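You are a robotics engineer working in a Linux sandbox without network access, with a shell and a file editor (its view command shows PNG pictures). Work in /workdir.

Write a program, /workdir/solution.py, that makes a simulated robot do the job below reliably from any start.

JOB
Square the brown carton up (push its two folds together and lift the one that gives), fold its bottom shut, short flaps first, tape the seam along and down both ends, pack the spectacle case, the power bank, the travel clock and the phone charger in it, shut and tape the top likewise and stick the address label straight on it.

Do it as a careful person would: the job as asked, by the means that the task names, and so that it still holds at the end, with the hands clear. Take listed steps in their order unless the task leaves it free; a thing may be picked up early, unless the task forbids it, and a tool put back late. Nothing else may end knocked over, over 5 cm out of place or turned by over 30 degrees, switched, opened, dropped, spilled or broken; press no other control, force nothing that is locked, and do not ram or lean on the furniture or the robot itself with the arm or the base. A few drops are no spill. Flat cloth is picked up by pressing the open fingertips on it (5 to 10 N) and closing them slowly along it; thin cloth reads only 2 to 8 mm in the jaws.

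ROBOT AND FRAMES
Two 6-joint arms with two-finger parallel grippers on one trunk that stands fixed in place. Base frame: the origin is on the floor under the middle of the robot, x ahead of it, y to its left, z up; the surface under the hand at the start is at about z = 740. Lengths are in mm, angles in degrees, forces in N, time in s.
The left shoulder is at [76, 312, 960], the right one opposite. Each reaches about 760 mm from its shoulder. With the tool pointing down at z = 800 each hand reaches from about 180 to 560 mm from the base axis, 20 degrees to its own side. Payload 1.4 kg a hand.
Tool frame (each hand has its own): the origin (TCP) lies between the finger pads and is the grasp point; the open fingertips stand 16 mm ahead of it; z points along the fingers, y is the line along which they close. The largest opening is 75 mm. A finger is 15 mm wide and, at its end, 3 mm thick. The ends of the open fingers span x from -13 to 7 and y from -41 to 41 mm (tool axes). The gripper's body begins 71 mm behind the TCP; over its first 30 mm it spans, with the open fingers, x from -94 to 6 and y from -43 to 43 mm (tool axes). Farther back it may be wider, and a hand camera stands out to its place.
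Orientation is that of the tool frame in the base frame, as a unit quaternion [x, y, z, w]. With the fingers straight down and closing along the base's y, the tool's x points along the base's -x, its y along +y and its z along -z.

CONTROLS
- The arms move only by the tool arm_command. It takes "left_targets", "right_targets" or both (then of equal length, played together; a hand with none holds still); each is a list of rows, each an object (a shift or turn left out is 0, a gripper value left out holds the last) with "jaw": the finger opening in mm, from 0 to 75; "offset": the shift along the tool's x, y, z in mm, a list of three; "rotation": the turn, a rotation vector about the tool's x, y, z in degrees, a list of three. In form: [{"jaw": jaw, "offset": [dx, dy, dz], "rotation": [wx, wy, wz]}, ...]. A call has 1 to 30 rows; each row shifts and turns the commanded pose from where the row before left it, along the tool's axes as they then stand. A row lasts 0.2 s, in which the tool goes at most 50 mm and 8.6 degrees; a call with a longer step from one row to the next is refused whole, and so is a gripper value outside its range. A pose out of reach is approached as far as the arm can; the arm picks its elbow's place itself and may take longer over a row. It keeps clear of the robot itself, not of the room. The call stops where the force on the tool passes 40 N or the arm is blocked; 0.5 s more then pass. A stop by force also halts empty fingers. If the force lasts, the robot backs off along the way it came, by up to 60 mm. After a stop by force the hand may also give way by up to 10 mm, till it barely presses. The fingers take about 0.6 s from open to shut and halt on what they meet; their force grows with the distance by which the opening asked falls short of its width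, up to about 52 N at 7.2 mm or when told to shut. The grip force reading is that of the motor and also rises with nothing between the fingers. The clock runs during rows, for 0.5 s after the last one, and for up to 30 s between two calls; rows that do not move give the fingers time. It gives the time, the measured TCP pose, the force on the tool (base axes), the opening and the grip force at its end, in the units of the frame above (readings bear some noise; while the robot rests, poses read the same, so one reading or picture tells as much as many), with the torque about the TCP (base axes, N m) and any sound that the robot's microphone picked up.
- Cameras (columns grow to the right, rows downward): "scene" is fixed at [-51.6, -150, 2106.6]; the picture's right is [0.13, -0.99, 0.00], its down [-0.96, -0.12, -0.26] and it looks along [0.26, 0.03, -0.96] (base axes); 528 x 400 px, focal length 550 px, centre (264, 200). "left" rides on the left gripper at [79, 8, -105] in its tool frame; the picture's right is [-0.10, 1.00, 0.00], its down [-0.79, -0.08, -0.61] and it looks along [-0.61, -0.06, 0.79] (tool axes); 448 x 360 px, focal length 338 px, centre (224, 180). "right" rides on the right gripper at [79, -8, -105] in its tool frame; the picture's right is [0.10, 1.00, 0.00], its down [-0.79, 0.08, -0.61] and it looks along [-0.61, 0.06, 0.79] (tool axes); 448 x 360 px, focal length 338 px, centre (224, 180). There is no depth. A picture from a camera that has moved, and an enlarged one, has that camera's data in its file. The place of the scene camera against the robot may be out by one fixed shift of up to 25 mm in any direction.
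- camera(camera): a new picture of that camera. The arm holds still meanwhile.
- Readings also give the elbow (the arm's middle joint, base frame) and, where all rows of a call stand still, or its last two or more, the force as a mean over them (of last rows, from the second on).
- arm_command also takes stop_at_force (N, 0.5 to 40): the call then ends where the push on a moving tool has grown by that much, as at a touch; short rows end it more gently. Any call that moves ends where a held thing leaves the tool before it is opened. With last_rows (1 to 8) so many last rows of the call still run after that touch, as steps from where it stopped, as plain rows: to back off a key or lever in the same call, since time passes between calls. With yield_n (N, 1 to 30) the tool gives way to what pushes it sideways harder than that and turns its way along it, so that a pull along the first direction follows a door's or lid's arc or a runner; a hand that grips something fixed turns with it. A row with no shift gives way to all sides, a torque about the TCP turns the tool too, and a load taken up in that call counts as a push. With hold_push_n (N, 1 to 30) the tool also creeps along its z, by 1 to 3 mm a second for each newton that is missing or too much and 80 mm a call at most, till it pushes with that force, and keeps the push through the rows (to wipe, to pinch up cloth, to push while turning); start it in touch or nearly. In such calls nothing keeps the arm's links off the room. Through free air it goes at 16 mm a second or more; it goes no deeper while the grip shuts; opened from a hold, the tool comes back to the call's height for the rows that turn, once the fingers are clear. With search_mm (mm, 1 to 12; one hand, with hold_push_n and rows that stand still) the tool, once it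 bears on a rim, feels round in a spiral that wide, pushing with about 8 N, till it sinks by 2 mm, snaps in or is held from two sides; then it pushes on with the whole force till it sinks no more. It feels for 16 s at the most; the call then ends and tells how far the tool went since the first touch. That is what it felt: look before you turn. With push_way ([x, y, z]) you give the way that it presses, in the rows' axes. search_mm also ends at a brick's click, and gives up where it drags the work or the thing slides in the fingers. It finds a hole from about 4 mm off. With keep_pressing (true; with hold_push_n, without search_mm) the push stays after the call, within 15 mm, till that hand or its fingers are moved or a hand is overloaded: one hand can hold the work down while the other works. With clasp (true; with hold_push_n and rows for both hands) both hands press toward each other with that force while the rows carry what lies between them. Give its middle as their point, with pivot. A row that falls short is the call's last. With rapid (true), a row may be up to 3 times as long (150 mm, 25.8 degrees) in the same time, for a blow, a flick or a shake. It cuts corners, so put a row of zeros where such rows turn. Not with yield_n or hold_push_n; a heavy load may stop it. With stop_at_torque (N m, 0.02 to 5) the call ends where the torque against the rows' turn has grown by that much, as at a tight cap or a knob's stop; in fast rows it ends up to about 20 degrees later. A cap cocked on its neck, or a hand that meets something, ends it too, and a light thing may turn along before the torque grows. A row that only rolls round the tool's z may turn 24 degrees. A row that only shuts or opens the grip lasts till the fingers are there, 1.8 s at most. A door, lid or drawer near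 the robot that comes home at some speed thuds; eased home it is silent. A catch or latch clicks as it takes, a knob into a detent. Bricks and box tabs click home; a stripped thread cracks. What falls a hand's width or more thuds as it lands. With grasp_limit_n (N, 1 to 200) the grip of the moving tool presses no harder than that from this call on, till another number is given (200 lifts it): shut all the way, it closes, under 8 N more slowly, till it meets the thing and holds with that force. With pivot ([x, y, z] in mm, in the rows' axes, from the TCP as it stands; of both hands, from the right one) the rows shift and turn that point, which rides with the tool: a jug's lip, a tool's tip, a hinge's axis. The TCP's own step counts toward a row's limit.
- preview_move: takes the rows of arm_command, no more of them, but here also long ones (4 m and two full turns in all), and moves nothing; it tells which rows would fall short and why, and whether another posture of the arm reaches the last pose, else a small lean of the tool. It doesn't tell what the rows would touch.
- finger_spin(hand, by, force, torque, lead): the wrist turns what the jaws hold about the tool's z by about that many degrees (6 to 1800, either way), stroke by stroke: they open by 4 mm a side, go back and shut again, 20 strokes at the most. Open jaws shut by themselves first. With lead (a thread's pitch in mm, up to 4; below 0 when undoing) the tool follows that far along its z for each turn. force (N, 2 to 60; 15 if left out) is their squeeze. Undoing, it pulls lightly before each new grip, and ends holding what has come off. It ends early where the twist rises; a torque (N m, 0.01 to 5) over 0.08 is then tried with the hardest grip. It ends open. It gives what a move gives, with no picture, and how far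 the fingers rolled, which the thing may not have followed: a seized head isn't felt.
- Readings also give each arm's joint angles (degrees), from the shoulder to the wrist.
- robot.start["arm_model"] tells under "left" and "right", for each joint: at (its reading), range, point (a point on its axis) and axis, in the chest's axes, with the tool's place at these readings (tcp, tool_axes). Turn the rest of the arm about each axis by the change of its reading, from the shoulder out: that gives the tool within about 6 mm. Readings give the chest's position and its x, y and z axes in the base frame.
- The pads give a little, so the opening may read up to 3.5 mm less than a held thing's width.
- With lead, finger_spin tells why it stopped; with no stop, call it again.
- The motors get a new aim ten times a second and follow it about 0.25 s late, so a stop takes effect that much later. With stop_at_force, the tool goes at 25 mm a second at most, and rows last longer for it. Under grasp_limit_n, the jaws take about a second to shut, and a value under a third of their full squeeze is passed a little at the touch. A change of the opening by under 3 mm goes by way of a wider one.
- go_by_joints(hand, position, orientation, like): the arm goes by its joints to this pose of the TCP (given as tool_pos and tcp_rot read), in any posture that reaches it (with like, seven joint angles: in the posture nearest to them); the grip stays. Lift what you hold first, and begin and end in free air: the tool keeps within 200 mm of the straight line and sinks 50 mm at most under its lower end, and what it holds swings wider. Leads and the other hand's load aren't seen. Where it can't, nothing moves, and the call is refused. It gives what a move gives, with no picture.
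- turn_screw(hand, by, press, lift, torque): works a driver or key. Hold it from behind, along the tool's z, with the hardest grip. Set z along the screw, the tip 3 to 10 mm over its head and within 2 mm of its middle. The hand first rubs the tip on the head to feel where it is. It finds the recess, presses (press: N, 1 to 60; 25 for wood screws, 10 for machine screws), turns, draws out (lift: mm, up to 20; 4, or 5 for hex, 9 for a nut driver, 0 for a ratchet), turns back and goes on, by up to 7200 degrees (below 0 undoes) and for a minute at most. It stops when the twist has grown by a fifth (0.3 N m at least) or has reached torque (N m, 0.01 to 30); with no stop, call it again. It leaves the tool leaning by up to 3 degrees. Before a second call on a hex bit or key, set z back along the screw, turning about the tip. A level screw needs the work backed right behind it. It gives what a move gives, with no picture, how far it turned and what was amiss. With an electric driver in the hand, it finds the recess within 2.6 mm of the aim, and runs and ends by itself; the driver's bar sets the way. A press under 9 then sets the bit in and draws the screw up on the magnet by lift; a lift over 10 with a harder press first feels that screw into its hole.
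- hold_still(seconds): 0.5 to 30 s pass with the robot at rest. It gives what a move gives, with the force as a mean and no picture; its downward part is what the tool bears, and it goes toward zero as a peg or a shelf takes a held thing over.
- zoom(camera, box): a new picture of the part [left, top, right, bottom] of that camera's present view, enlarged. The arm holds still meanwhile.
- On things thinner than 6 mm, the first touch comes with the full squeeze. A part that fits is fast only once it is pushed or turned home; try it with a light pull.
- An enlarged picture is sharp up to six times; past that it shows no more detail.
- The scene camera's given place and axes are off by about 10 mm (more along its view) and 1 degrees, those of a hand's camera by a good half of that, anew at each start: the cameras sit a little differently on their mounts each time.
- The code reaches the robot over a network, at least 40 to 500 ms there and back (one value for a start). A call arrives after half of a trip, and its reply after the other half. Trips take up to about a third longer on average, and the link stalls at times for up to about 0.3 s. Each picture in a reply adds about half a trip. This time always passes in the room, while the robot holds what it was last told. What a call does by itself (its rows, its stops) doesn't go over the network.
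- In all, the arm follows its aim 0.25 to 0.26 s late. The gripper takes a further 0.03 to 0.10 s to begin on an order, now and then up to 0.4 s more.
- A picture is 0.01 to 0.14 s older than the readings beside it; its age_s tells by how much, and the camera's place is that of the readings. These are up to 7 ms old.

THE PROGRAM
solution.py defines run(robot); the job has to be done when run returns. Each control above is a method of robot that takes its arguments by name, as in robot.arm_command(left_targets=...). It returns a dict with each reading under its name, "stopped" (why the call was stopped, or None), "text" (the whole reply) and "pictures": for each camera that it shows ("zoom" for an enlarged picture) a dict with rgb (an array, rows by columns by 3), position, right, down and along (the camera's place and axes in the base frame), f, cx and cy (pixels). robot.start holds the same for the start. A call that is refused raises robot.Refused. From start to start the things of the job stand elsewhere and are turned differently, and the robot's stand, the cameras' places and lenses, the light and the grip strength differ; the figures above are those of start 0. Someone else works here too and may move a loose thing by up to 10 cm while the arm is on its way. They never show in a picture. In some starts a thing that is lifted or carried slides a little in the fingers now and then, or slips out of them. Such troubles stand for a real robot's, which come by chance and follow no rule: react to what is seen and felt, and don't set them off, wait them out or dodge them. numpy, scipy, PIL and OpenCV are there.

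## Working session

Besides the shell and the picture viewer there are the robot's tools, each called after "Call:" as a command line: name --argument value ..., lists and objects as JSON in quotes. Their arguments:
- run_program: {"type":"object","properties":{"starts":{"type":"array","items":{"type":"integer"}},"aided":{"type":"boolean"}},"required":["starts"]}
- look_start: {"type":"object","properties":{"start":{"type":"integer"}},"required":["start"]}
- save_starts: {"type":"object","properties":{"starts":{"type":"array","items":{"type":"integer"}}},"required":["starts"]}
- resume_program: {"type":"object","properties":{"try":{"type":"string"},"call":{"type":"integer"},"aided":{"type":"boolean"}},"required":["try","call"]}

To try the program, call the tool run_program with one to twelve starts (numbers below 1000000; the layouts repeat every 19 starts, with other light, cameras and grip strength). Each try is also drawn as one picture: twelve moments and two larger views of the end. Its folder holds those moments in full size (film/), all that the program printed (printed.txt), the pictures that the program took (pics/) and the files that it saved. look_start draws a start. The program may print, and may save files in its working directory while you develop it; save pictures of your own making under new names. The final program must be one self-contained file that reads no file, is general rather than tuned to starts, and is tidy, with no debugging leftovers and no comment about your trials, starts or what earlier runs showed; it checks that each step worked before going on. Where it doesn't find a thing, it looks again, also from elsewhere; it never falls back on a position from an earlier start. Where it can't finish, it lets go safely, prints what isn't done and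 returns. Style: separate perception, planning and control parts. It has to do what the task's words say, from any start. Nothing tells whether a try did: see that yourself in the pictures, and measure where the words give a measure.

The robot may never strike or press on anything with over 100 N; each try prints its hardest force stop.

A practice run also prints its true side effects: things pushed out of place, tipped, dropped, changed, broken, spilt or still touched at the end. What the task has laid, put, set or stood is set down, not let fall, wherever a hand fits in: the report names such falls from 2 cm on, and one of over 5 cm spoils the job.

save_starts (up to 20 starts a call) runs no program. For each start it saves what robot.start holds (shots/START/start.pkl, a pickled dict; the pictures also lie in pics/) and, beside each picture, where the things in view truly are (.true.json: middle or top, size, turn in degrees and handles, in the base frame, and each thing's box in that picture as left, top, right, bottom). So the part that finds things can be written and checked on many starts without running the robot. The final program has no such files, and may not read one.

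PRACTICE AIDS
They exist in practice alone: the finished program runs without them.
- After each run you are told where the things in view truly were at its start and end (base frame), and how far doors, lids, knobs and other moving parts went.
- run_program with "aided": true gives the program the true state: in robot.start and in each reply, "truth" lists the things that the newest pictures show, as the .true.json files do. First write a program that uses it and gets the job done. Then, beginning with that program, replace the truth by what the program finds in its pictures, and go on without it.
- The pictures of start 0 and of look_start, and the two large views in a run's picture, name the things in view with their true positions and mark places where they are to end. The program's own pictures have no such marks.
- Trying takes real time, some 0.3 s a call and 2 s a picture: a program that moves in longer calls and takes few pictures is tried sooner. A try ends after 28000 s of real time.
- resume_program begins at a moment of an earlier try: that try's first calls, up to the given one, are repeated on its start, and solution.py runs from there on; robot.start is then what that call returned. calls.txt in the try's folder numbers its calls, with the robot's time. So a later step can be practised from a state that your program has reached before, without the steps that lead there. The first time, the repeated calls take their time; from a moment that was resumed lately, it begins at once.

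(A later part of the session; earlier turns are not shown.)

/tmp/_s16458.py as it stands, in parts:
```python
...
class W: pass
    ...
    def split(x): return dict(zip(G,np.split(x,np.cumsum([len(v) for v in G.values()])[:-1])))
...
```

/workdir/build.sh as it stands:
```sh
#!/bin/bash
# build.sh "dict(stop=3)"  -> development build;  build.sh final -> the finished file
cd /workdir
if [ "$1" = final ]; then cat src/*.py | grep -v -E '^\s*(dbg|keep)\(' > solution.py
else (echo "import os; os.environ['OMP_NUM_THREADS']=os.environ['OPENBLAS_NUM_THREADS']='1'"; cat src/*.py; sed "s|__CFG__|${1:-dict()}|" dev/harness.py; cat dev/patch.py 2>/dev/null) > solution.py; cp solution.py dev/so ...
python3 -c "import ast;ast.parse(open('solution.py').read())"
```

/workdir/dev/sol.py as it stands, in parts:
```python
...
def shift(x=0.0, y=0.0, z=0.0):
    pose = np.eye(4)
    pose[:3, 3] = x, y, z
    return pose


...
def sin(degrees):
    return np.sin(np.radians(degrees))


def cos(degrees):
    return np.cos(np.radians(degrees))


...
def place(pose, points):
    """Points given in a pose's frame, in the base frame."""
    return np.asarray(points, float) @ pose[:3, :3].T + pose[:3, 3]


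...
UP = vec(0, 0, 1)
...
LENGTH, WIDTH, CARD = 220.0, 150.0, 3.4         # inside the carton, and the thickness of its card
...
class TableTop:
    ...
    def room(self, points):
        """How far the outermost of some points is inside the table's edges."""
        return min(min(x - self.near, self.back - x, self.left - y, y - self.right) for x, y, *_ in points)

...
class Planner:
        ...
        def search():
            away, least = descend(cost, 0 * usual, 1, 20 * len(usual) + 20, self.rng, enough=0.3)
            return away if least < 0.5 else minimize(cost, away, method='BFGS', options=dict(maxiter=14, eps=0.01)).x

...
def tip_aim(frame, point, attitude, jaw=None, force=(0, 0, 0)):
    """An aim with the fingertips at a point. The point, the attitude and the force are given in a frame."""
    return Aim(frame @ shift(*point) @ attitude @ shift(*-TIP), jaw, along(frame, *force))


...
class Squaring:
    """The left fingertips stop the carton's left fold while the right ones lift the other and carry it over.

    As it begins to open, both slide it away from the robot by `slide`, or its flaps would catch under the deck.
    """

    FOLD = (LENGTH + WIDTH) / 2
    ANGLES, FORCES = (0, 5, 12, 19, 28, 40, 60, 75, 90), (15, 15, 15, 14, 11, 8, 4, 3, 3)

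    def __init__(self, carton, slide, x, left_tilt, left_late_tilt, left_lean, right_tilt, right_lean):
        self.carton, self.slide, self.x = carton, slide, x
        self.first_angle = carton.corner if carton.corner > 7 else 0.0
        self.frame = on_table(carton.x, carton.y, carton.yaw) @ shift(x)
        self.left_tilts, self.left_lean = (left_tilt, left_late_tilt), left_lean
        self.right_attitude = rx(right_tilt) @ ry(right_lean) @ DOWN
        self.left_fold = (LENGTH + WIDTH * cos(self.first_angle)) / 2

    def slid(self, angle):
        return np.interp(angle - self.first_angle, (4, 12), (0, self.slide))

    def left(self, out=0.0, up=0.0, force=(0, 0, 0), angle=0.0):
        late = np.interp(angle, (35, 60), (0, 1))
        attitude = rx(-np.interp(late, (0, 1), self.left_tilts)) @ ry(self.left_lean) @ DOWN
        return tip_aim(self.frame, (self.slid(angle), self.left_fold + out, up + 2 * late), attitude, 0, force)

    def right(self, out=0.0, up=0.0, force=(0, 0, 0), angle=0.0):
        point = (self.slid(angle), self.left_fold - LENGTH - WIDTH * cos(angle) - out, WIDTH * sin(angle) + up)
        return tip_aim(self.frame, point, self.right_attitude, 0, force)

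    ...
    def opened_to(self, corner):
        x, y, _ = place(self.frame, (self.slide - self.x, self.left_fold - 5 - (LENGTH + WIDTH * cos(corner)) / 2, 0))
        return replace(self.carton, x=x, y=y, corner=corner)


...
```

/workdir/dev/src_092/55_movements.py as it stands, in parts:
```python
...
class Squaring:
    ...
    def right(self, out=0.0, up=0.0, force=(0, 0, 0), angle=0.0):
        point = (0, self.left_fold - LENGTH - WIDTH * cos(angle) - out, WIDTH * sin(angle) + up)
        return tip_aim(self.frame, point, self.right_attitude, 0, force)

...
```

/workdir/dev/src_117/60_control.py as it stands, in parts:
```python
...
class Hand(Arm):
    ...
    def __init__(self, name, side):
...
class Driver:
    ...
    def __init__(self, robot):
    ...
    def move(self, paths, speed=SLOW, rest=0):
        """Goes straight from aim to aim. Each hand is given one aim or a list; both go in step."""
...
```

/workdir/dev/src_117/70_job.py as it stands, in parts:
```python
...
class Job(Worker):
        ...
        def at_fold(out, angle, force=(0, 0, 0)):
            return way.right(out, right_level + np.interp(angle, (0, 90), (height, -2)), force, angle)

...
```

```bash
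cd /workdir && sed -n 47,200p src/70_job.py; grep -n "def attempt" -A62 src/65_handling.py
```

```text
    def survey(self):
        """Finds the table's edges and all the things."""
        views = self.sweep_table()
        Calibration(self.hands).fit(self.views + views, matched_features(self.views + views))
        self.views = []
        for hand in self.hands:
            hand.table_tint = table_tint([view for view in views if view.arm is hand])
        self.table = self.planner.table = TableTop(views, self.leaflet.pose[0, 3] + 20)
        keep('survey', (views, self.leaflet))
        dbg('table', self.table.near, self.table.left, self.table.right)
        things = sorted((self.gun, self.feeder, *self.items), key=lambda thing: 'white' in thing.colours)
        missing = [thing for thing in things if not self.spot(thing, views)]
        if missing:
            self.seek(missing)
        self.inspect(self.right, self.gun)
        self.gun_home = self.gun.pose
        middle = self.leaflet.pose[1, 3]
        rough, _ = find_carton(Carton(self.leaflet_foot(middle) - 170, middle), views, roam=120)
        self.note(rough)
        self.lay_out()

    def lay_out(self):
        """Chooses the carton's station: in reach of both arms, on the table, before the leaflet, beside the feeder."""
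        def clear(x, y, beyond=0):
            needed = Box(on_table(x, y), vec(WIDTH / 2 + CARD + beyond, LENGTH / 2 + CARD, TUBE))
            return all(needed.distance(box.corners()).min() > 5 for box in self.feeder.boxes())

        right_end = min(self.table.right, place(self.gun.pose, Gun.MASS_CENTRE)[1] - 140)
        self.planner.obstacles.update({'unseen things': [], 'right side': wall_at(right_end - 5)})
        x = next(x for x in range(415, 600, 5) if self.table.room([(x - WIDTH / 2, -122)]) > 22)
        x = min(x, self.leaflet_foot(-122) - WIDTH / 2 - 16)
        spots = [(max(x - away, min(x, 388)), -122 - away) for away in range(0, 200, 2)]
        self.station = *next(spot for spot in spots if clear(*spot)), 1.5
        self.turning_y = next(y for _, y in spots if clear(self.station[0], y, beyond=40))
        x = next(x for x in range(310, 600, 5) if self.table.room([(x, 75)]) > 55)
        self.handing_place = Box(on_table(x, 75), vec(70, 55, 200))
        dbg('station', self.station, self.turning_y, x)

    def needed_slide(self):
        """How far the flat carton has to go from the robot, and can go, before it is opened."""
        reach = np.vstack(self.carton.solids())[:, 0]
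        return max(min(DECK_FRONT + 48 - reach.min(), self.leaflet_foot(self.carton.y) - 14 - reach.max()), 0)

    def make_room(self):
        """Moves aside the items that lie where the hands and the carton will need to be."""
        zones = self.round_the_station()
        for slid in (0, self.needed_slide()):
            fold = on_table(self.carton.x, self.carton.y, self.carton.yaw) @ shift(slid, Squaring.FOLD)
            zones += [Box(fold @ shift(25, -80), vec(90, 230, 200)), Box(fold @ shift(0, -100), vec(135, 140, 200))]
        for item in sorted(self.items, key=lambda item: -item.pose[1, 3]):
            if min(zone.distance(item.solids()[0]).min() for zone in zones) < 0:
                self.put_aside(item, zones)

    def round_the_station(self):
        station = on_table(*self.station)
        return [Box(station @ shift(-20, -100), vec(125, 270, 200)), Box(station @ shift(-100), vec(100, 150, 200))]

    def put_aside(self, item, zones):
        def penalty(pose):
            in_the_way = np.interp(self.handing_place.distance(item.solids(pose)[0]).min(), (-40, 15), (10, 0))
            return self.crowding(item, pose, zones) + in_the_way + norm(pose[:2, 3] - (340, 200)) / 200

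        self.move_item(item, product(range(240, 560, 30), range(40, 400, 30)), penalty)

    def plan_squaring(self):
        slide = self.needed_slide()

        def paths(**settings):
            way = Squaring(self.carton, slide, **settings)
            return {self.left: [way.left(12, 40), way.left(12, 2), way.left(0, 2, -way.push(0) - 2 * UP),
                                way.left(angle=60), way.left(angle=95), way.left(150, 130, angle=95)],
                    self.right: [way.right(20, 40), way.right(20, 2), way.right(0, 8, way.push(0)),
                                 way.right(angle=60), way.right(angle=95), way.right(angle=140)]}

        settings = dict(x=(0, 12), left_tilt=(38, 8), left_late_tilt=(53, 4), left_lean=(-5, 15), right_tilt=(35, 5),
                        right_lean=(-8, 12))
        chosen, _ = self.planner.best(paths, settings, ignore=('carton',), touching=('table',))
        dbg('squaring', slide, chosen, _)
        return Squaring(self.carton, slide, **chosen)

    def square_up(self):
        """Pushes the folds together, lifts the right one and carries it well past square, as the card springs back."""
        left, right, move = self.left, self.right, self.driver.move
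        self.see_carton(self.carton)
        way = self.plan_squaring()
        height = wanted = (8, 9.3, 7, 8.5)[self.failures % 4] # of the right fingertips: they have to meet the upper card

        def tips():
            return place(inv(way.frame), [left.tip, right.tip])

        def at_fold(out, angle, force=(0, 0, 0)):
            return way.right(out, right_level + np.interp(angle, (0, 90), (height, -2)), force, angle)

        self.travel({left: way.left(12, 45), right: way.right(16, 45)}, 0)
        move({left: way.left(12, 12), right: way.right(16, 12)}, BRISK)
        move({left: way.left(12, -2, (0, 0, -3)), right: way.right(16, -2, (0, 0, -3))}, CREEP, rest=1)
        (_, stop, left_level), (_, _, right_level) = tips()
        dbg('levels', tips().ravel())
        clear, way.left_fold = 16 + stop - way.left_fold, stop
        self.possible = [way.opened_to(corner) for corner in (2, 25, 55, 87)]
        for _ in range(5):
            move({right: [at_fold(clear, way.first_angle), at_fold(-3, way.first_angle, (0, 2, 0))]}, CREEP)
            too_high = height + right.error()[2] - wanted
            dbg('contact', tips().ravel(), height, too_high)
            if abs(too_high) < 1.2:
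                break
            height -= 0.8 * too_high
        out = np.clip(stop - tips()[1, 1] - LENGTH - WIDTH * cos(way.first_angle), -4, 12)
        for angle in way.stages():
            push = way.push(angle)
            move({left: way.left(0, left_level, -push - 2 * UP, angle), right: at_fold(out, angle, push)}, rest=angle < 15)
            radius = norm((tips()[1] - tips()[0])[1:] + (LENGTH + 2, 0))
            dbg(angle, radius, tips().ravel(), tr())
            if radius > WIDTH + 12:
                move({right: at_fold(out, way.first_angle, push)})
                raise Setback('the fold did not give')
            if radius < WIDTH - 18:
                raise Setback('the fingers slid off the fold')

        def over(angle, force):
            return at_fold(out, angle, force * unit(vec(0, cos(angle), -sin(angle) - 2 * (angle > 136))))

        self.note(way.opened_to(87))
        move({right: over(95, 4)})
        move({left: [left.here(), left.here().moved(along(way.frame, 0, 25, 50))]})
        move({left: way.left(135, 130, angle=95)}, BRISK)
        move({right: [over(angle, 4 - (angle > 136)) for angle in (105, 115, 125, 135, 141, 146)]})
        dbg('over', tips().ravel(), tr())
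        self.driver.wait(16)
        move({right: [over(angle, 0) for angle in (135, 125, 105, 85)]})
        move({right: right.aim.moved(along(way.frame, 0, -50, 40))})
        self.see_carton(self.carton, loose=(10,), others=self.possible[:3])
        if self.carton.corner < 78:
            raise Setback('the carton sprang back')

    def stationed(self, carton, **otherwise):
        """The carton as it would be at its station, drawn back from there if it would touch the leaflet."""
        x, y, yaw = self.station
        placed = replace(carton, **{**dict(x=x, y=y, yaw=yaw, corner=90.0), **otherwise})
        return replace(placed, x=x + min(self.leaflet_foot(placed.y) - 10 - np.vstack(placed.solids())[:, 0].max(), 0))

    def at_station(self, slack=1.0):
        wanted = self.stationed(self.carton)
        distance, angle = apart(self.carton.pose, wanted.pose)
        cramped = self.carton.x < min(wanted.x - 6 * slack, DECK_FRONT + 242)
        return distance < 12 * slack and angle < 2 * slack and abs(self.carton.corner - 90) < 4 and not cramped

    def set_straight(self, slack=1.0):
        """Clasps the carton and sets it down again till it stands square at its station."""
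        for _ in range(3):
            if not self.at_station(slack):
                self.tumble(0)

    def tumble(self, angle=90, **outcome):
336:    def attempt(self, step, tries=6):
337-        """Does a step. After a setback it puts things in order and tries again."""
338-        for self.failures in range(tries):
339-            try:
340-                if self.failures:
341-                    self.recover()
342-                return step()
343-            except Exception as setback:    # also a refused call, or a picture that makes no sense
344-                dbg('SETBACK', setback, '|', *[f'{f.name}:{f.lineno}' for f in traceback.extract_tb(setback.__traceback__)[1:5]], echo=True)
345-                reason = str(setback)
346-                print(f'Setback: {reason}')
347-        raise Setback(reason)
348-
349-
```

```bash
cd /workdir && sed -n 1832,1842p runs/118_start207/solution.py; grep -n "class Aim" -A22 src/*.py | cut -d- -f3-; grep -n "def tip_aim" -A8 src/*.py | cut -d- -f3-; grep -n "def strain" -A62 src/50_planning.py | cut -d- -f2-
```

```text
                        row['jaw'] = hand.jaw = float(aim.jaw)
                    rows[hand] = ways[hand][number + 1], row
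                yield rows
            commands = ends

    def play(self, tracks, rest=0):
        """Runs lists of aims, one aim a row, for one hand or both. A row that falls short ends the robot's call."""
        rows = list(self._rows({hand: aims + aims[-1:] * rest for hand, aims in tracks.items()}))
        missed = 0.0
        while rows:
            batch = rows[:ROWS_PER_CALL]
src/20_robot.py:137:class Aim:
    """Where a tool is to be, with which opening, and the force that its point `at` is to exert."""
    pose: np.ndarray
    jaw: float = None
    force: tuple = (0, 0, 0)
    at: tuple = tuple(TIP)

    def moved(self, by):
        return replace(self, pose=shift(*by) @ self.pose)

    def pressing(self, force):
        return replace(self, force=force)

    def towards(self, other, share):
        force = (1 - share) * vec(*self.force) + share * vec(*other.force)
        return replace(other, pose=blend(self.pose, other.pose, share, other.at), force=force)


class Arm:
    """One arm: its calibration and its present state.

    Unless called `read`, joint angles are those at which a faultless arm on `base` would hold the tool where it is.
    """
src/55_movements.py:1:def tip_aim(frame, point, attitude, jaw=None, force=(0, 0, 0)):
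    """An aim with the fingertips at a point. The point, the attitude and the force are given in a frame."""
    return Aim(frame @ shift(*point) @ attitude @ shift(*-TIP), jaw, along(frame, *force))


def aside(side):
    """Where a hand is out of the way, up and out to its own side."""
    return Aim(shift(270, 380 * side, 1020) @ ry(-15) @ DOWN, 0)

120:    def strain(self, paths, ignore=(), touching=(), alone=False):
        """A cost for following aims, given for one arm or for both: 0 with room to spare all round."""
        cost, joints, commands, jaws = 0.0, {}, {}, {}
        for arm, aims in paths.items():
            poses = np.array([aim.pose for aim in aims])
            joints[arm] = arm.solve(poses)
            jaws[arm] = max(arm.width if aim.jaw is None else aim.jaw for aim in aims)
            effort = arm.effort_for(joints[arm], [aim.force for aim in aims], aims[0].at)
            commands[arm] = arm.commands_for(joints[arm], effort)
            margin = np.min([arm.margin(joints[arm]), range_left(commands[arm]) + 2,
                             range_left(joints_for(arm.side, poses)) + 5])
            gap = self.room_gap(arm, joints[arm], jaws[arm], ignore, touching).min()
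            cost += max(8 - margin, 0) ** 2 / 8 + 10 * max(3 - margin, 0) + shortfall(gap, 12)
        if not alone:
            arm = next(iter(paths))
            other = self.other(arm)
            commands.setdefault(other, other.command)
            cost += shortfall(self.arm_gap(arm, joints[arm], jaws[arm], joints.get(other), jaws.get(other)).min(), 16)
        gap = self.guard_gap(commands, jaws)
        return cost + shortfall(gap, 16) + 3 * max(8 - gap, 0)

    def best(self, paths_for, settings, penalty=None, **allowances):
        """Chooses the settings of a movement, each given as name: (usual value, spread), for the least strain."""
        usual, spread = np.array(list(settings.values()), float).T

        def chosen(away):
            return dict(zip(settings, usual + away * spread))

        def cost(away):
            return ((away ** 2 + away ** 4).sum() + (penalty(**chosen(away)) if penalty else 0)
                    + self.strain(paths_for(**chosen(away)), **allowances))

        def search():
            away, least = descend(cost, 0 * usual, 1, 20 * len(usual) + 20, self.rng, enough=0.3)
            return away if least < 0.5 else minimize(cost, away, method='BFGS', options=dict(maxiter=14, eps=0.01)).x

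        away = search()
        if cost(away) > 8:
            away = min(away, search(), search(), key=cost)
        return chosen(away), cost(away)

    def look_postures(self, arm, targets, eye, spread, border=None):
        """Free postures whose hand camera is near an eye point and looks at some points, with a cost for each.

        With a border (a value of y) the arm keeps to its side of that instead of minding the other arm.
        """
        eyes = eye + spread * self.rng.normal(size=(1500, 3))
        towards = targets.mean(axis=0) - eyes
        cameras = facing(eyes, towards, self.rng.normal(size=eyes.shape)) @ rx(self.rng.uniform(-17, -6, len(eyes)))
        joints = arm.solve(cameras @ inv(arm.camera))
        good = np.flatnonzero((arm.margin(joints) > 5) & reads_well(joints) & (norm(towards, axis=1) > 200))[:150]
        centres, radii = arm.spheres(joints[good], OPEN)
        aside = (self.arm_gap(arm, joints[good], OPEN) if border is None
                 else (arm.side * (centres[..., 1] - border) - radii).min(axis=-1))
        good = good[(aside > 20) & (self.room_gap(arm, joints[good], OPEN) > 28)]
        local = (targets - eyes[good, None]) @ cameras[good, :3, :3]
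        out, down = np.abs(local[..., 0] / local[..., 2]), local[..., 1] / local[..., 2]
        past_fingers = (down < np.maximum(out - 0.5, -0.2)) | (out < 0.2) & (down < 0.33)
        unseen = 1 - (past_fingers & (out < 0.62) & (down > -0.5)).mean(axis=1)
        return joints[good], norm(eyes[good] - eye, axis=1) + 0.4 * norm(joints[good] - arm.joints, axis=1) + 200 * unseen

    def look_posture(self, arm, targets, eye, border=None):
        joints, costs = np.zeros((0, 6)), np.zeros(0)
```

View /workdir/runs/118_start207/film.png

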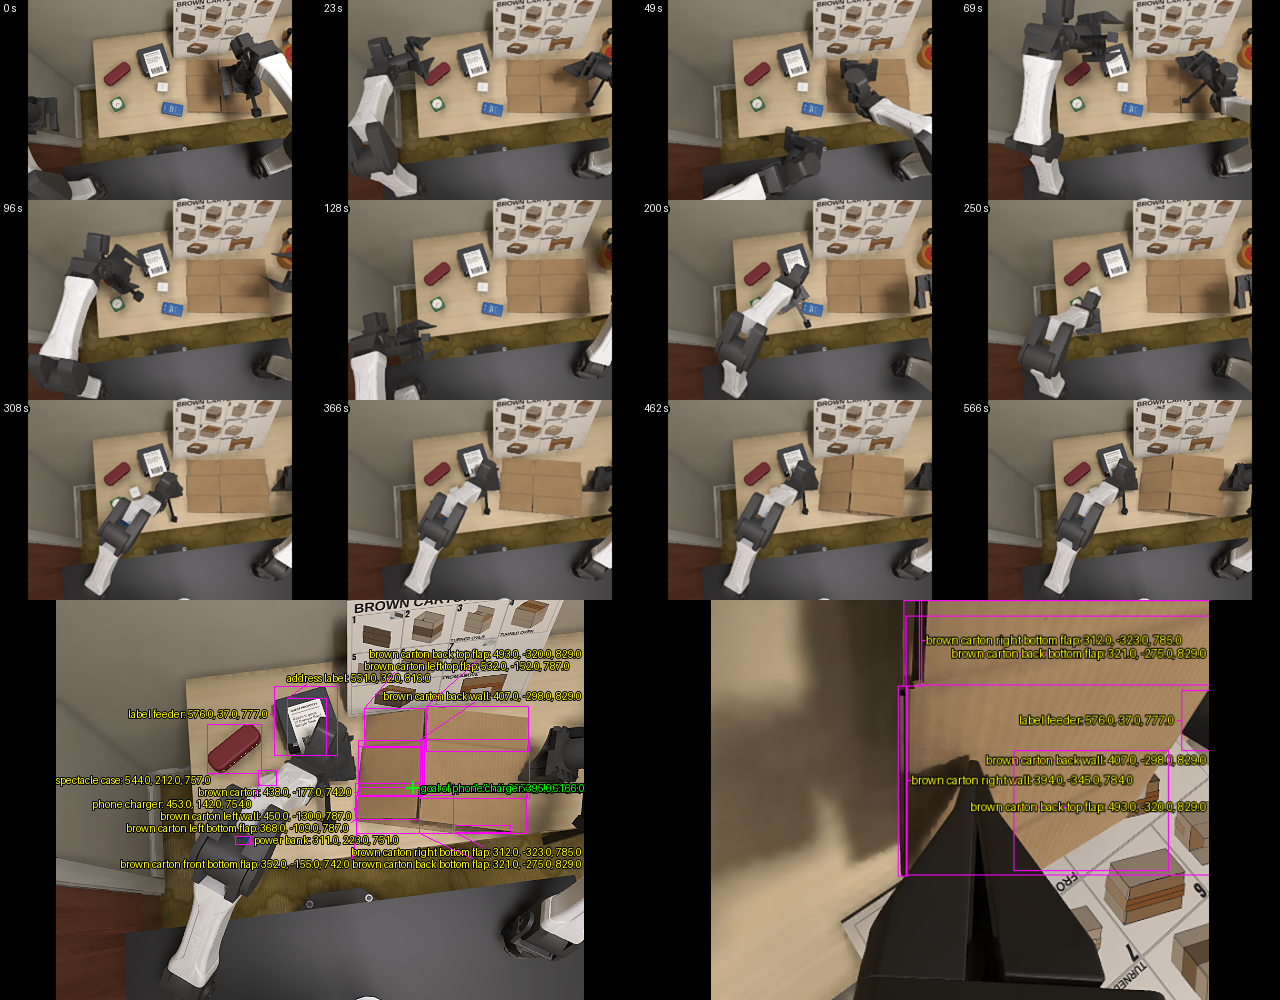

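```bash
cd /workdir && cat runs/1[01]*_start*/printed.txt | grep -o "Setback: .*" | sed 's/row [0-9]*/row/; s/; the commanded.*//' | sort | uniq -c | sort -rn | head -24; grep -H "squaring [0-9]" runs/11[0-8]_*/log.txt runs/10[5-8]_*/log.txt| awk '{split($1,a,"start"); split(a[2],b,"/"); c=$11; if (c>6) print b[1]%19, $0}' | sed 's/runs.//; s/.log.txt:#//' | cut -c1-200 | sort -n | head -20; grep -n "def recover" -A34 src/65_handling.py | cut -d- -f2-; grep -n "rest=[^0-9]" src/*.py
```

```text
     12 Setback: the spectacle case could not be gripped
      9 Setback: stopped in row (right hand): the held thing left the tool
      9 Setback: stopped in row (left hand): the held thing left the tool
      6 Setback: the tape did not run on
      6 Setback: the right arm cannot take the pose that is needed
      6 Setback: a flap did not go down
      4 Setback: not found: power bank
      4 Setback: can't multiply sequence by non-int of type 'numpy.bool'
      3 Setback: the right arm finds no free way
      3 Setback: the right arm cannot take the pose that is needed [from: ] [to: r0J6=-135]
      3 Setback: stopped in row (left hand): the arm was blocked (hand on something outside)
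      2 Setback: the right arm cannot take the pose that is needed [from: ] [to: r0J6=-136]
      2 Setback: the fold did not give
      2 Setback: the fingers slid off the fold
      2 Setback: the carton is not as it should be
      2 Setback: stopped in row (left hand): the arm was blocked (arm near the other arm)
      2 Setback: an arm fell short of its way
      1 Setback: the spectacle case does not go down into its place
      1 Setback: the right camera has no place to look from
      1 Setback: the right arm cannot take the pose that is needed [from: ] [to: r0J6=-137]
      1 Setback: the left arm cannot take the pose that is needed [from: ] [to: l0s11:carton=-16]
      1 Setback: stopped in row (right hand): the force on the tool passed its limit at 40 N (the readings are from after the stop)
      1 Setback: stopped in row (right hand): the arm was blocked
      1 Setback: stopped in row (left hand): the arm was blocked
0 107_start38 154 squaring 62.6 {x=14.0 left_tilt=34.6 left_late_tilt=49.5 left_lean=13.3 right_tilt=35.1 right_lean=-7.5} 13.0 l3s16:table=6
0 108_start57 177 squaring 64.8 {x=13.4 left_tilt=35.5 left_late_tilt=49.6 left_lean=12.4 right_tilt=35.2 right_lean=-6.5} 10.7 
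0 110_start114 168 squaring 64.0 {x=15.0 left_tilt=34.5 left_late_tilt=49.5 left_lean=13.0 right_tilt=35.0 right_lean=-8.1} 13.9 l3s16:table=7 l3s31:s label=7
0 112_start133 163 squaring 59.8 {x=13.4 left_tilt=35.3 left_late_tilt=49.7 left_lean=12.4 right_tilt=35.0 right_lean=-7.8} 10.6 
0 118_start190 160 squaring 63.5 {x=13.5 left_tilt=34.9 left_late_tilt=49.5 left_lean=12.7 right_tilt=35.2 right_lean=-7.6} 11.2 l3s16:table=7
1 107_start39 143 squaring 0 {x=-6.1 left_tilt=38.0 left_late_tilt=51.5 left_lean=-7.2 right_tilt=29.6 right_lean=-16.9} 6.6 
3 106_start22 163 squaring 0 {x=6.1 left_tilt=38.1 left_late_tilt=51.6 left_lean=-7.4 right_tilt=29.7 right_lean=-21.2} 7.8 
3 108_start60 177 squaring 0 {x=7.7 left_tilt=38.1 left_late_tilt=51.6 left_lean=-7.2 right_tilt=28.7 right_lean=-22.1} 11.5 r1s20:ape gun=7
3 110_start117 164 squaring 0 {x=3.8 left_tilt=37.8 left_late_tilt=51.5 left_lean=-7.4 right_tilt=30.2 right_lean=-22.6} 7.1 
11 107_start49 142 squaring 0 {x=10.3 left_tilt=38.0 left_late_tilt=51.5 left_lean=-7.4 right_tilt=32.8 right_lean=7.7} 7.5 
11 112_start144 137 squaring 0 {x=9.6 left_tilt=38.0 left_late_tilt=51.5 left_lean=-7.3 right_tilt=33.0 right_lean=6.8} 6.3 
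11 118_start201 136 squaring 0 {x=9.7 left_tilt=38.0 left_late_tilt=51.5 left_lean=-7.2 right_tilt=32.9 right_lean=6.9} 6.4 
14 108_start71 182 squaring 30.0 {x=-11.7 left_tilt=37.3 left_late_tilt=51.8 left_lean=-0.3 right_tilt=34.9 right_lean=-2.8} 6.2 l3s14:s label=6
17 105_start17 132 squaring 0 {x=-15.7 left_tilt=31.4 left_late_tilt=50.2 left_lean=-27.1 right_tilt=34.8 right_lean=-4.5} 21.6 l3s13:s label=2
17 106_start17 247 squaring 0 {x=-15.5 left_tilt=32.3 left_late_tilt=51.8 left_lean=-28.0 right_tilt=35.9 right_lean=-7.9} 17.6 l1s16:s label=5
17 107_start36 146 squaring 0 {x=-14.8 left_tilt=31.5 left_late_tilt=50.6 left_lean=-27.3 right_tilt=34.9 right_lean=-8.5} 18.9 l3s12:s label=3
17 110_start112 150 squaring 0 {x=-17.2 left_tilt=34.4 left_late_tilt=53.6 left_lean=-34.0 right_tilt=34.6 right_lean=-8.2} 30.6 l3s5:table=7 l3s13:s label=3
17 112_start131 141 squaring 0 {x=-17.9 left_tilt=34.3 left_late_tilt=53.5 left_lean=-33.9 right_tilt=33.9 right_lean=-8.8} 31.5 l3s5:table=7 l3s13:s label=3
17 118_start207 152 squaring 0 {x=-18.2 left_tilt=34.3 left_late_tilt=53.4 left_lean=-34.5 right_tilt=35.2 right_lean=-7.0} 35.3 l3s28:table=6 l3s13:s label=2
17 118_start207 176 squaring 0 {x=-9.6 left_tilt=27.3 left_late_tilt=56.8 left_lean=-27.8 right_tilt=34.5 right_lean=-5.5} 71.4 l3s5:table=6 l3s12:s label=-14
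318:    def recover(self):
        """Frees the hands, lays back what they hold and finds out anew how things stand."""
        for hand in self.hands:
            if hand.load.thing and self.driver.grip(hand, 0) < 8:
                thing, held = hand.load.thing, hand.pose @ inv(hand.load.grip)
                hand.load, thing.pose = Load(), on_table(*held[:2, 3], heading(held))
                self.lost.append(thing)
        self.withdraw()
        for hand in self.hands:
            if hand.load.thing:
                self.stand_aside(self.planner.other(hand))
                self.set_down(hand, hand.load.thing, hand.load.grip, hand.load.thing.pose)
        if self.carton:
            self.see_carton(self.carton, loose=(8,), others=self.possible)
        while self.lost:
            self.inspect(self.hands[bool(self.lost[0].pose[1, 3] < 0)], self.lost[0])
            self.lost.pop(0)

    def attempt(self, step, tries=6):
        """Does a step. After a setback it puts things in order and tries again."""
        for self.failures in range(tries):
            try:
                if self.failures:
                    self.recover()
                return step()
            except Exception as setback:    # also a refused call, or a picture that makes no sense
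                dbg('SETBACK', setback, '|', *[f'{f.name}:{f.lineno}' for f in traceback.extract_tb(setback.__traceback__)[1:5]], echo=True)
                reason = str(setback)
                print(f'Setback: {reason}')
        raise Setback(reason)


src/70_job.py:157:            move({left: way.left(0, left_level, -push - 2 * UP, angle), right: at_fold(out, angle, push)}, rest=angle < 15)
```

```bash
cd /workdir && dev/f 118 198 530 573 200 | head -34
```

```text
# 530 DONE 15 clock 1174.9 real 1084.9 cpu 165.0
# 530 STEP 16 folding the long top flaps
# 530 fold {y=11.2 left_tilt=44.4 left_lean=-19.7 first_tilt=33.5 last_tilt=43.7 first_lean=9.9 last_lean=13.2} 33.1 r2s31:leaflet=-0 pen0.0
# 533 (-18, 0) [-20.4 -24.6] [-1. -0.1 -2.9] [-2.4 -1.1 -3.5] bbf:90 c481,-121,792 y-89 t90 fbf:90 ltf:84 rtf:93
# 534 (0, 0) [-0.7 -7.3] [-0.6 -1. -2.6] [-0.6 -3.2 -2.7] bbf:90 c481,-121,792 y-89 t90 fbf:90 ltf:84 rtf:93
# 535 (12, 4) [8.7 10.3] [-3.4 -0.9 -3. ] [2.3 -3.1 -4.3] bbf:90 btf:10 c481,-121,792 y-89 t90 fbf:90 ftf:8 ltf:84 rtf:93
# 536 (26, 7) [21.6 16.4] [-5. -1.6 -2.8] [9.7 -2.8 -2.6] bbf:90 btf:24 c481,-121,792 y-89 t90 fbf:90 ftf:15 ltf:84 rtf:93
# 537 (36, 8) [25.2 24.5] [-9.9 -1.7 0.9] [11.4 -3.3 -0.7] bbf:90 btf:27 c481,-121,792 y-89 t90 fbf:90 ftf:25 ltf:84 rtf:93
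# 538 (36, 9.3) [42.6 35.9] [1.1 0.3 -3.9] [5.9 -3.2 -3. ] bbf:90 btf:47 c481,-121,792 y-89 t90 fbf:90 ftf:37 ltf:87 rtf:93
# 539 (50, 8) [55.3 49.2] [10.4 3.3 -0.7] [4. -3.8 -4.2] bbf:90 btf:59 c481,-121,792 y-89 t90 fbf:90 ftf:52 ltf:88 rtf:93
# 540 (68, 7.6) [72.9 67.5] [8.3 3.5 -5. ] [5.4 -3.5 -4.4] bbf:90 btf:78 c481,-121,792 y-89 t90 fbf:90 ftf:73 ltf:89 rtf:93
# 541 (84, 7.5) [83.1 82.2] [6.3 1.9 -2. ] [7.4 -4.6 -2.8] bbf:90 btf:90 c481,-121,792 y-89 t90 fbf:90 ftf:90 ltf:90 rtf:93
# 542 lead l 107/20 [0 4 3 12 0 1] lead r 40/6 [0 3 2 -1 5 0]
# 542 SETBACK stopped in row 1 (left hand): the arm was blocked (hand on something outside); the commanded pose is now the measured one | <lambda>:2880 fold:2577 push_flaps:2592 move:1874
# 551 carton 0.95 409,-124/1.1 c90.0 f[52 52 88 88] err [4.8 -1.1 1.9] | bbf:90? btf:46 c481,-121,792 y-89 t90 fbf:90? ftf:48 ltf:87 rtf:93
# 551 fold {y=11.1 left_tilt=42.1 left_lean=-18.2 first_tilt=33.3 last_tilt=41.9 first_lean=10.0 last_lean=12.5} 32.7 r2s31:leaflet=-0 pen0.0
# 556 (-18, 0) [-19.2 -24.4] [-0.4 1.1 -1.5] [-1.8 0.7 -1.8] bbf:90 btf:46 c481,-121,792 y-89 t90 fbf:90 ftf:48 ltf:87 rtf:93
# 557 (0, 0) [-0.7 -7.1] [-0.6 -1.1 0.3] [-0.5 -1.6 -0.4] bbf:90 btf:46 c481,-121,792 y-89 t90 fbf:90 ftf:48 ltf:87 rtf:93
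# 558 (12, 4) [11.9 12.7] [-0.6 0.8 -2.7] [-0.1 -0.5 -2.9] bbf:90 btf:46 c481,-121,792 y-89 t90 fbf:90 ftf:48 ltf:87 rtf:93
# 559 (26, 7) [26.7 27.5] [-0. 2. -2.4] [-1.3 0.3 -1.5] bbf:90 btf:46 c481,-121,792 y-89 t90 fbf:90 ftf:48 ltf:87 rtf:93
# 560 (36, 8) [36.7 36.4] [-0.5 3.1 -3. ] [-0.8 -0. -0.9] bbf:90 btf:46 c481,-121,792 y-89 t90 fbf:90 ftf:48 ltf:87 rtf:93
# 561 (50, 8) [44.8 47. ] [-4. -2.6 1. ] [1.7 -0.3 0.4] bbf:90 btf:48 c481,-121,792 y-89 t90 fbf:90 ftf:49 ltf:87 rtf:93
# 562 (50, 10) [52.4 53.4] [-3.3 -3.1 -0.4] [1.6 -1.7 -0.2] bbf:90 btf:58 c481,-121,792 y-89 t90 fbf:90 ftf:56 ltf:88 rtf:93
# 563 (68, 7.6) [66.1 70.2] [-3.6 -3.1 -2.4] [-0. -1.2 -4.9] bbf:90 btf:72 c481,-121,792 y-89 t90 fbf:90 ftf:75 ltf:89 rtf:93
# 564 (84, 7.5) [81.8 83.5] [-3.6 -3. -2. ] [3.3 -1.6 -3.5] bbf:90 btf:90 c481,-121,792 y-89 t90 fbf:90 ftf:90 ltf:90 rtf:93
# 565 (91, 8.5) [81.9 84.6] [-2.9 -1.6 4.5] [3.5 -0.5 1.9] bbf:90 btf:90 c481,-121,792 y-89 t90 fbf:90 ftf:90 ltf:90 rtf:93
# 567 left [1, -1] bbf:90 btf:53 c481,-121,792 y-89 t90 fbf:90 ftf:53 ltf:87 rtf:93
# 572 carton 0.94 409,-123/0.7 c90.2 f[54 52 88 88] err [4.8 -1.2 1.9] | bbf:90 btf:53 c481,-121,792 y-89 t90 fbf:90? ftf:53 ltf:87 rtf:93
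# 573 DONE 16 clock 1297.2 real 1259.9 cpu 212.8
# 573 STEP 17 taping the top
# 573 hold {tilt=42.0} 0.0 
```

```bash
cd /workdir && python3 - <<'E'
import glob,re
rows=[]
for f in sorted(glob.glob('runs/1[01]*_start*/log.txt')):
    if int(f[5:8])<106: continue
    L=open(f).read().split('\n')
    for i,l in enumerate(L):
        if re.match(r'# \d+ squaring [\d.]+ ',l):
            lean=re.search(r'left_lean=(\S+)',l)[1]; rad=[];con=None;lev=None;res='';first=None;sq=None
            for m in L[i+1:i+60]:
                if not m.startswith('#'): continue
                t=m.replace('[',' ').replace(']',' ').split()
                if t[2]=='levels': lev=list(map(float,t[3:9]))
                elif t[2]=='contact': con=list(map(float,t[3:9]))
                elif t[2]=='SETBACK': res=' '.join(t[3:8]); break
                elif t[2]=='over': break
                elif re.fullmatch(r'[\d.]+',t[2]):
                    rad.append(round(float(t[3])))
                    if first is None: first=list(map(float,t[4:10]))
            if first: rows.append((round(first[5]-lev[5],1),f[5:-8],int(f[14:-8])%19,lean,'h0=%.1f'%(con[5]-lev[5]),'lz=%.1f'%(first[2]-lev[2]),rad[:6],res))
for r in sorted(rows):
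    if r[-1] or r[2]==17 or max(r[6])-r[6][0]>3 or r[0]<6.8: print(*r)
print(len(rows)); import numpy as np; print(np.percentile([r[0] for r in rows if r[0]<20],[0,5,25,50,75,95,100]))
E
```

```text
6.3 112_start143 10 -4.4 h0=7.1 lz=-0.8 [147, 148, 149, 148, 149, 150] 
6.6 118_start207 17 -34.5 h0=7.4 lz=0.8 [147, 147, 148, 152, 155, 163] the fold did not give
7.3 110_start129 15 -7.2 h0=7.0 lz=0.1 [155, 155] stopped in row 4 (left
8.2 112_start155 3 -11.4 h0=8.1 lz=1.3 [144, 144, 144] stopped in row 3 (left
8.8 110_start117 3 -7.4 h0=7.9 lz=0.6 [143, 144, 144, 145, 145, 148] 
9.5 118_start207 17 -27.8 h0=9.8 lz=1.3 [145, 146, 146, 146, 147, 145] the fingers slid off the
10.1 106_start17 17 -28.0 h0=7.8 lz=0.7 [151, 150, 149, 150, 150, 150] 
10.7 107_start36 17 -27.3 h0=7.3 lz=0.3 [150, 151, 150, 150, 150, 149] 
10.7 110_start112 17 -34.0 h0=8.0 lz=1.2 [151, 152, 151, 151, 152, 152] 
11.1 112_start155 3 -7.0 h0=9.8 lz=1.7 [143, 143, 143, 144, 146, 147] 
11.2 112_start131 17 -33.9 h0=8.3 lz=1.2 [150, 150, 148, 150, 150, 151] 
13.1 106_start15 15 -7.2 h0=8.9 lz=0.2 [152, 152, 153] stopped in row 3 (left
75
[ 6.3   7.44  9.1  10.8  11.9  14.01 15.4 ]
```

```bash
cd /workdir && python3 - <<'E'
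import sys; sys.path.insert(0,'dev'); from ed import *
rep('''    As it begins to open, both slide it away from the robot by `slide`, or its flaps would catch under the deck.
''','''    As it begins to open, both slide it away from the robot by `slide`, or its flaps would catch under the deck,
    and to the right by `sidestep`, where the left hand needs room.
''')
rep('''    def __init__(self, carton, slide, x, left_tilt, left_late_tilt, left_lean, right_tilt, right_lean):
        self.carton, self.slide, self.x = carton, slide, x
''','''    def __init__(self, carton, slide, sidestep, x, left_tilt, left_late_tilt, left_lean, right_tilt, right_lean):
        self.carton, self.slide, self.sidestep, self.x = carton, slide, abs(sidestep), x
''')
rep('''        return np.interp(angle - self.first_angle, (4, 12), (0, self.slide))
''','''        opened = angle - self.first_angle
        return self.frame @ shift(np.interp(opened, (4, 12), (0, self.slide)), -np.interp(opened, (5, 28), (0, self.sidestep)))
''')
rep('tip_aim(self.frame, (self.slid(angle), self.left_fold + out, up + 2 * late), attitude, 0, force)','tip_aim(self.slid(angle), (0, self.left_fold + out, up + 2 * late), attitude, 0, force)')
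rep('''        point = (self.slid(angle), self.left_fold - LENGTH - WIDTH * cos(angle) - out, WIDTH * sin(angle) + up)
        return tip_aim(self.frame, point,''','''        point = (0, self.left_fold - LENGTH - WIDTH * cos(angle) - out, WIDTH * sin(angle) + up)
        return tip_aim(self.slid(angle), point,''')
rep('place(self.frame, (self.slide - self.x, self.left_fold - 5','place(self.slid(corner), (-self.x, self.left_fold - 5')
rep('''        settings = dict(x=(0, 12), left_tilt=(38, 8), left_late_tilt=(53, 4), left_lean=(-5, 15), right_tilt=(35, 5),
                        right_lean=(-8, 12))''','''        settings = dict(sidestep=(0, 30), x=(0, 12), left_tilt=(38, 8), left_late_tilt=(53, 4), left_lean=(-5, 15),
                        right_tilt=(35, 5), right_lean=(-8, 12))''')
rep('rest=angle < 15)','rest=int(angle < 15))')
rep('''                move({right: at_fold(out, way.first_angle, push)})
''','''                move({left: [way.left(0, left_level, -push - 2 * UP), way.left(3, left_level)],
                      right: [at_fold(out, way.first_angle, push), at_fold(out + 10, way.first_angle)]})
''')
E
grep -n "way.frame\|\.slid(" src/70_job.py | head; sed -n 14,105p src/60_control.py; grep -n "def withdraw" -A26 src/65_handling.py | cut -d- -f2-
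```

```text
135:            return place(inv(way.frame), [left.tip, right.tip])
172:        move({left: [left.here(), left.here().moved(along(way.frame, 0, 25, 50))]})
178:        move({right: right.aim.moved(along(way.frame, 0, -50, 40))})
406:        way.frame = shift(z=0.7 * right.error()[2]) @ way.frame     # to the level of the top as the roller feels it
410:            move({right: right.aim.moved(along(way.frame, 0, 8, 0))}, CREEP, rest=1)
class Hand(Arm):
    """An arm under control. Its joints are soft, so a force is exerted by commanding beyond the true pose."""

    def __init__(self, name, side):
        super().__init__(name, side)
        self.aim = None
        self.goal = np.zeros(6)         # the joint angles of the aim
        self.lag = np.zeros(6)          # the part of the command that overcomes friction
        self.trim = np.zeros(6)         # the part that takes out a remaining error
        self.jaw = OPEN
        self.in_step = False            # whether the robot's commanded pose is known exactly

    def start_afresh(self):
        self.effort = np.zeros(6)
        self.aim, self.goal, self.jaw = Aim(self.pose), self.joints, None
        self.lag, self.trim, self.in_step = np.zeros(6), np.zeros(6), False

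    def command_for(self, aim):
        """Takes up the next aim and returns the joint angles to ask for."""
        goal = self.solve(aim.pose)
        self.lag = np.clip(self.lag + 2 * (goal - self.goal), -FRICTION, FRICTION)
        self.trim = self.trim * np.exp(-np.abs(goal - self.goal).max() / 15)
        self.aim, self.goal = aim, goal
        self.effort = self.effort_for(goal, aim.force, aim.at)
        self.effort *= MAX_LEAD / max(apart(aim.pose, self.tool(goal + self.effort / STIFFNESS))[0], MAX_LEAD)
        self.effort[0] += 0.3 * self.lag[0]     # the first joint bears no weight, so its drag takes up its play
        command = self.commands_for(goal, self.effort)
        short = goal - self.solve(self.pose_in(self.posture(command - self.effort / STIFFNESS)))
        short *= np.clip(self.margin(goal), 0, 8) / max(np.abs(short).max(), 8)
        return np.clip(command + short + self.lag + self.trim, JOINT_RANGE[0] + 1, JOINT_RANGE[1] - 1)

    def correct(self, joints=slice(None)):
        """Changes the trim so that the next command takes out what the joints fall short of their goal."""
        error = np.zeros(6)
        error[joints] = (self.goal - self.joints)[joints]
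        wrong = np.abs(error) > 0.12
        lag = np.where(wrong, np.sign(error) * FRICTION, self.lag)
        self.trim = np.clip(self.trim + wrong * error - 0.25 * (lag - self.lag), -3, 3)
        self.lag = lag

    def error(self):
        """From where the working point is meant to be to where it is."""
        return place(self.pose, self.aim.at) - place(self.aim.pose, self.aim.at)

    def here(self):
        """An aim at the pose that the tool has got to, with no force."""
        return Aim(self.pose, at=self.aim.at)


class Driver:
    """Turns aims into the robot's rows and keeps the hands up to date with its replies."""

    def __init__(self, robot):
        self.robot = robot
        self.hands = self.left, self.right = Hand('left', 1), Hand('right', -1)
        self.sounds = []
        self._take(robot.start)
        for hand in self.hands:
            hand.start_afresh()
            hand.command, hand.mount = hand.read, hand.mount_in(robot.start['pictures'][hand.name])

    def _take(self, reply):
        for hand in self.hands:
            hand.read = np.delete(np.array(reply[f'{hand.name}_joint angles'], float), 2)
            hand.width = reply[f'{hand.name}_width']
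        for line in reply['text'].splitlines():
            if line.startswith('heard:'):
                self.sounds += line[len('heard:'):].replace(',', ' ').split()

    def views(self, hands, swung=True):
        """After a swing, the cameras stand where the readings say only a second into the next call."""
        if swung:
            self.play({hand: [hand.aim] for hand in hands}, rest=3)
        return [View(self.robot.camera(camera=hand.name)['pictures'][hand.name], hand, self.hands[hand is self.left])
                for hand in hands]

    def wait(self, seconds):
        self._take(self.robot.hold_still(seconds=seconds))

    def get_in_step(self, hand):
        """Makes the robot's commanded pose known again, with the hand in free air."""
        pose = link_frames(hand.side, hand.command)[-1]
        try:
            reply = self.robot.go_by_joints(hand=hand.name, position=pose[:3, 3].tolist(),
                                            orientation=Rotation.from_matrix(pose[:3, :3]).as_quat().tolist(),
                                            like=np.insert(hand.command, 2, 0).tolist())
        except self.robot.Refused:
            return
        self._take(reply)
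        hand.in_step = not reply['stopped']

    def _rows(self, tracks):
306:    def withdraw(self):
        """Takes the force off both hands and draws them away from what they are close to."""
        with suppress(Setback):
            self.driver.move({hand: hand.here() for hand in self.hands}, BRISK)
        for hand in 3 * self.hands:
            self.edge_away(hand)

    def edge_away(self, hand, gap=18):
        if self.planner.gap(hand, hand.joints) < gap:
            with suppress(FellShort):
                self.driver.move({hand: hand.here().moved(self.planner.way_out(hand))})

    def recover(self):
        """Frees the hands, lays back what they hold and finds out anew how things stand."""
        for hand in self.hands:
            if hand.load.thing and self.driver.grip(hand, 0) < 8:
                thing, held = hand.load.thing, hand.pose @ inv(hand.load.grip)
                hand.load, thing.pose = Load(), on_table(*held[:2, 3], heading(held))
                self.lost.append(thing)
        self.withdraw()
        for hand in self.hands:
            if hand.load.thing:
                self.stand_aside(self.planner.other(hand))
                self.set_down(hand, hand.load.thing, hand.load.grip, hand.load.thing.pose)
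        if self.carton:
            self.see_carton(self.carton, loose=(8,), others=self.possible)
        while self.lost:
```

```bash
cd /workdir && dev/s 118 207 163 168 260 | cut -c1-260; sed -n 1,32p dev/harness.py | cut -c1-220 | grep -n -i "truth\|def " | head -20; ./build.sh "dict(stop=6, first=4, state='/workdir/runs/118_start207/state_4.pkl')"
```

```text
163 arm l[434,-67,758] w0 r[385,-443,846] w0 
# 163 40 163.0 [ 5.7 206.8 6.2 5.8 -148.4 100.2] 
164 arm r[369,-461,753] w0 
# 164 SETBACK the fold did not give | square_up:2429
165 arm l[439,-65,759] w0 r[369,-463,753] w0 
166 arm l[412,-73,818] w0 
167 arm r[369,-461,817] w0 
168 arm l[362,-32,1048] w75 
7:class _H: n = 0; truth = {}; log = None; last = None; t0 = time.time(); k = 0
8:def _f(a): return '%.1f' % a if isinstance(a, (float, np.floating)) else '{' + ' '.join(f'{k}={_f(v)}' for k, v in a.items()) + '}' if isinstance(a, dict) else str(a)
9:def leads(tracks, batch, reply):
15:def dbg(*a, echo=False):
20:    def persistent_id(s, o):
25:    def persistent_load(s, k): return getattr(_H, 'spy', None) if k == '@robot' else globals()[k]
26:def _dump(o, f):
28:def _load(f): return _U(open(f, 'rb')).load()
29:def keep(name, data):
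30:    _H.k += 1; _dump((data, _H.truth), f'k_{_H.n:04d}_{name}.pkl')
31:def _key(r): return hashlib.md5(repr([round(r['clock'], 0) * 0, r['left_joint angles'], r['right_joint angles']]).encode()).hexdigest()[:12]
32:def T(name): return _H.truth.get(name)
```

Call:
resume_program --try "118_start207" --call 144 --aided true

```text
start 207: the program ran to its end; ended at 482 s after 55 calls; force stops 0; side effects: none; picture: runs/119_start207/film.png
truly, at the start (base frame, mm): spectacle case middle [544.0, 212.0, 757.0], turned 34.0 degrees; brown carton inside top [394.0, -200.0, 818.0], turned -98.0 degrees; power bank middle [349.0, -17.0, 751.0], turned -18.0 degrees; travel clock middle [403.0, 223.0, 753.0], turned 112.0 degrees; phone charger middle [455.0, 21.0, 754.0], turned -12.0 degrees; address label middle [550.0, 33.0, 815.0], turned -80.0 degrees; brown carton front bottom flap middle [350.0, -194.0, 742.0], turned to 0.0 degrees (shut 90.0, open 0.0); brown carton left bottom flap middle [358.0, -160.0, 748.0], turned to 0.0 degrees (shut 90.0, open 0.0); brown carton back bottom flap middle [330.0, -343.0, 751.0], turned to 0.0 degrees (shut 90.0, open 0.0); brown carton left wall middle [443.0, -171.0, 748.0], turned to 2.0 degrees (shut 90.0, open 0.0); brown carton back wall middle [418.0, -355.0, 751.0], turned to 178.0 degrees (shut 90.0, open 0.0); brown carton front top flap middle [526.0, -218.0, 742.0], turned to 0.0 degrees (shut 90.0, open 0.0); brown carton left top flap middle [527.0, -183.0, 748.0], turned to 0.0 degrees (shut 90.0, open 0.0); brown carton back top flap middle [506.0, -366.0, 751.0], turned to 0.0 degrees (shut 90.0, open 0.0); carton leaflet middle [662.0, -267.0, 883.0], turned -90.0 degrees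; label feeder middle [576.0, 38.0, 777.0], turned -80.0 degrees
truly, at the end (base frame, mm): brown carton middle [337.0, -146.0, 866.0], turned -96.0 degrees; spectacle case middle [544.0, 212.0, 757.0], turned 34.0 degrees; brown carton inside top [413.0, -154.0, 911.0], turned -96.0 degrees; power bank middle [311.0, 223.0, 751.0], turned -2.0 degrees; travel clock middle [403.0, 223.0, 753.0], turned 112.0 degrees; phone charger middle [453.0, 142.0, 754.0], turned -76.0 degrees; address label middle [550.0, 33.0, 815.0], turned -80.0 degrees; brown carton right bottom flap middle [401.0, -266.0, 951.0], turned to -0.0 degrees (shut 90.0, open 0.0); brown carton left bottom flap middle [425.0, -43.0, 951.0], turned to -0.0 degrees (shut 90.0, open 0.0); brown carton front bottom flap middle [337.0, -146.0, 955.0], turned to 0.6 degrees (shut 90.0, open 0.0); brown carton right wall middle [402.0, -266.0, 866.0], turned to 89.6 degrees (shut 90.0, open 0.0); brown carton left wall middle [425.0, -43.0, 866.0], turned to 89.6 degrees (shut 90.0, open 0.0); brown carton back bottom flap middle [490.0, -163.0, 955.0], turned to 0.0 degrees (shut 90.0, open 0.0); brown carton back wall middle [490.0, -163.0, 866.0], turned to 90.4 degrees (shut 90.0, open 0.0); brown carton right top flap middle [401.0, -266.0, 782.0], turned to -0.0 degrees (shut 90.0, open 0.0); brown carton left top flap middle [425.0, -44.0, 782.0], turned to 1.3 degrees (shut 90.0, open 0.0)
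truly, parts that move: brown carton front bottom flap turns from 90 (shut) to 0 (open) degrees: 0 at the start, 0 to 0.6 on the way, 0.6 at the end; brown carton left bottom flap turns from 90 (shut) to 0 (open) degrees: 0 at the start, 0 to 0 on the way, -0 at the end; brown carton back bottom flap turns from 90 (shut) to 0 (open) degrees: 0 at the start, 0 to 0 on the way, 0 at the end; brown carton left wall turns from 90 (shut) to 0 (open) degrees: 2 at the start, 2 to 135 on the way, 89.6 at the end; brown carton back wall turns from 90 (shut) to 0 (open) degrees: 178 at the start, 45 to 178 on the way, 90.4 at the end; brown carton front top flap turns from 90 (shut) to 0 (open) degrees: 0 at the start, 0 to 0.9 on the way, 0.9 at the end; brown carton left top flap turns from 90 (shut) to 0 (open) degrees: 0 at the start, 0 to 1.4 on the way, 1.3 at the end; brown carton back top flap turns from 90 (shut) to 0 (open) degrees: 0 at the start, 0 to 1 on the way, 1 at the end
5@175 6@199 real 364 cpu 62
```

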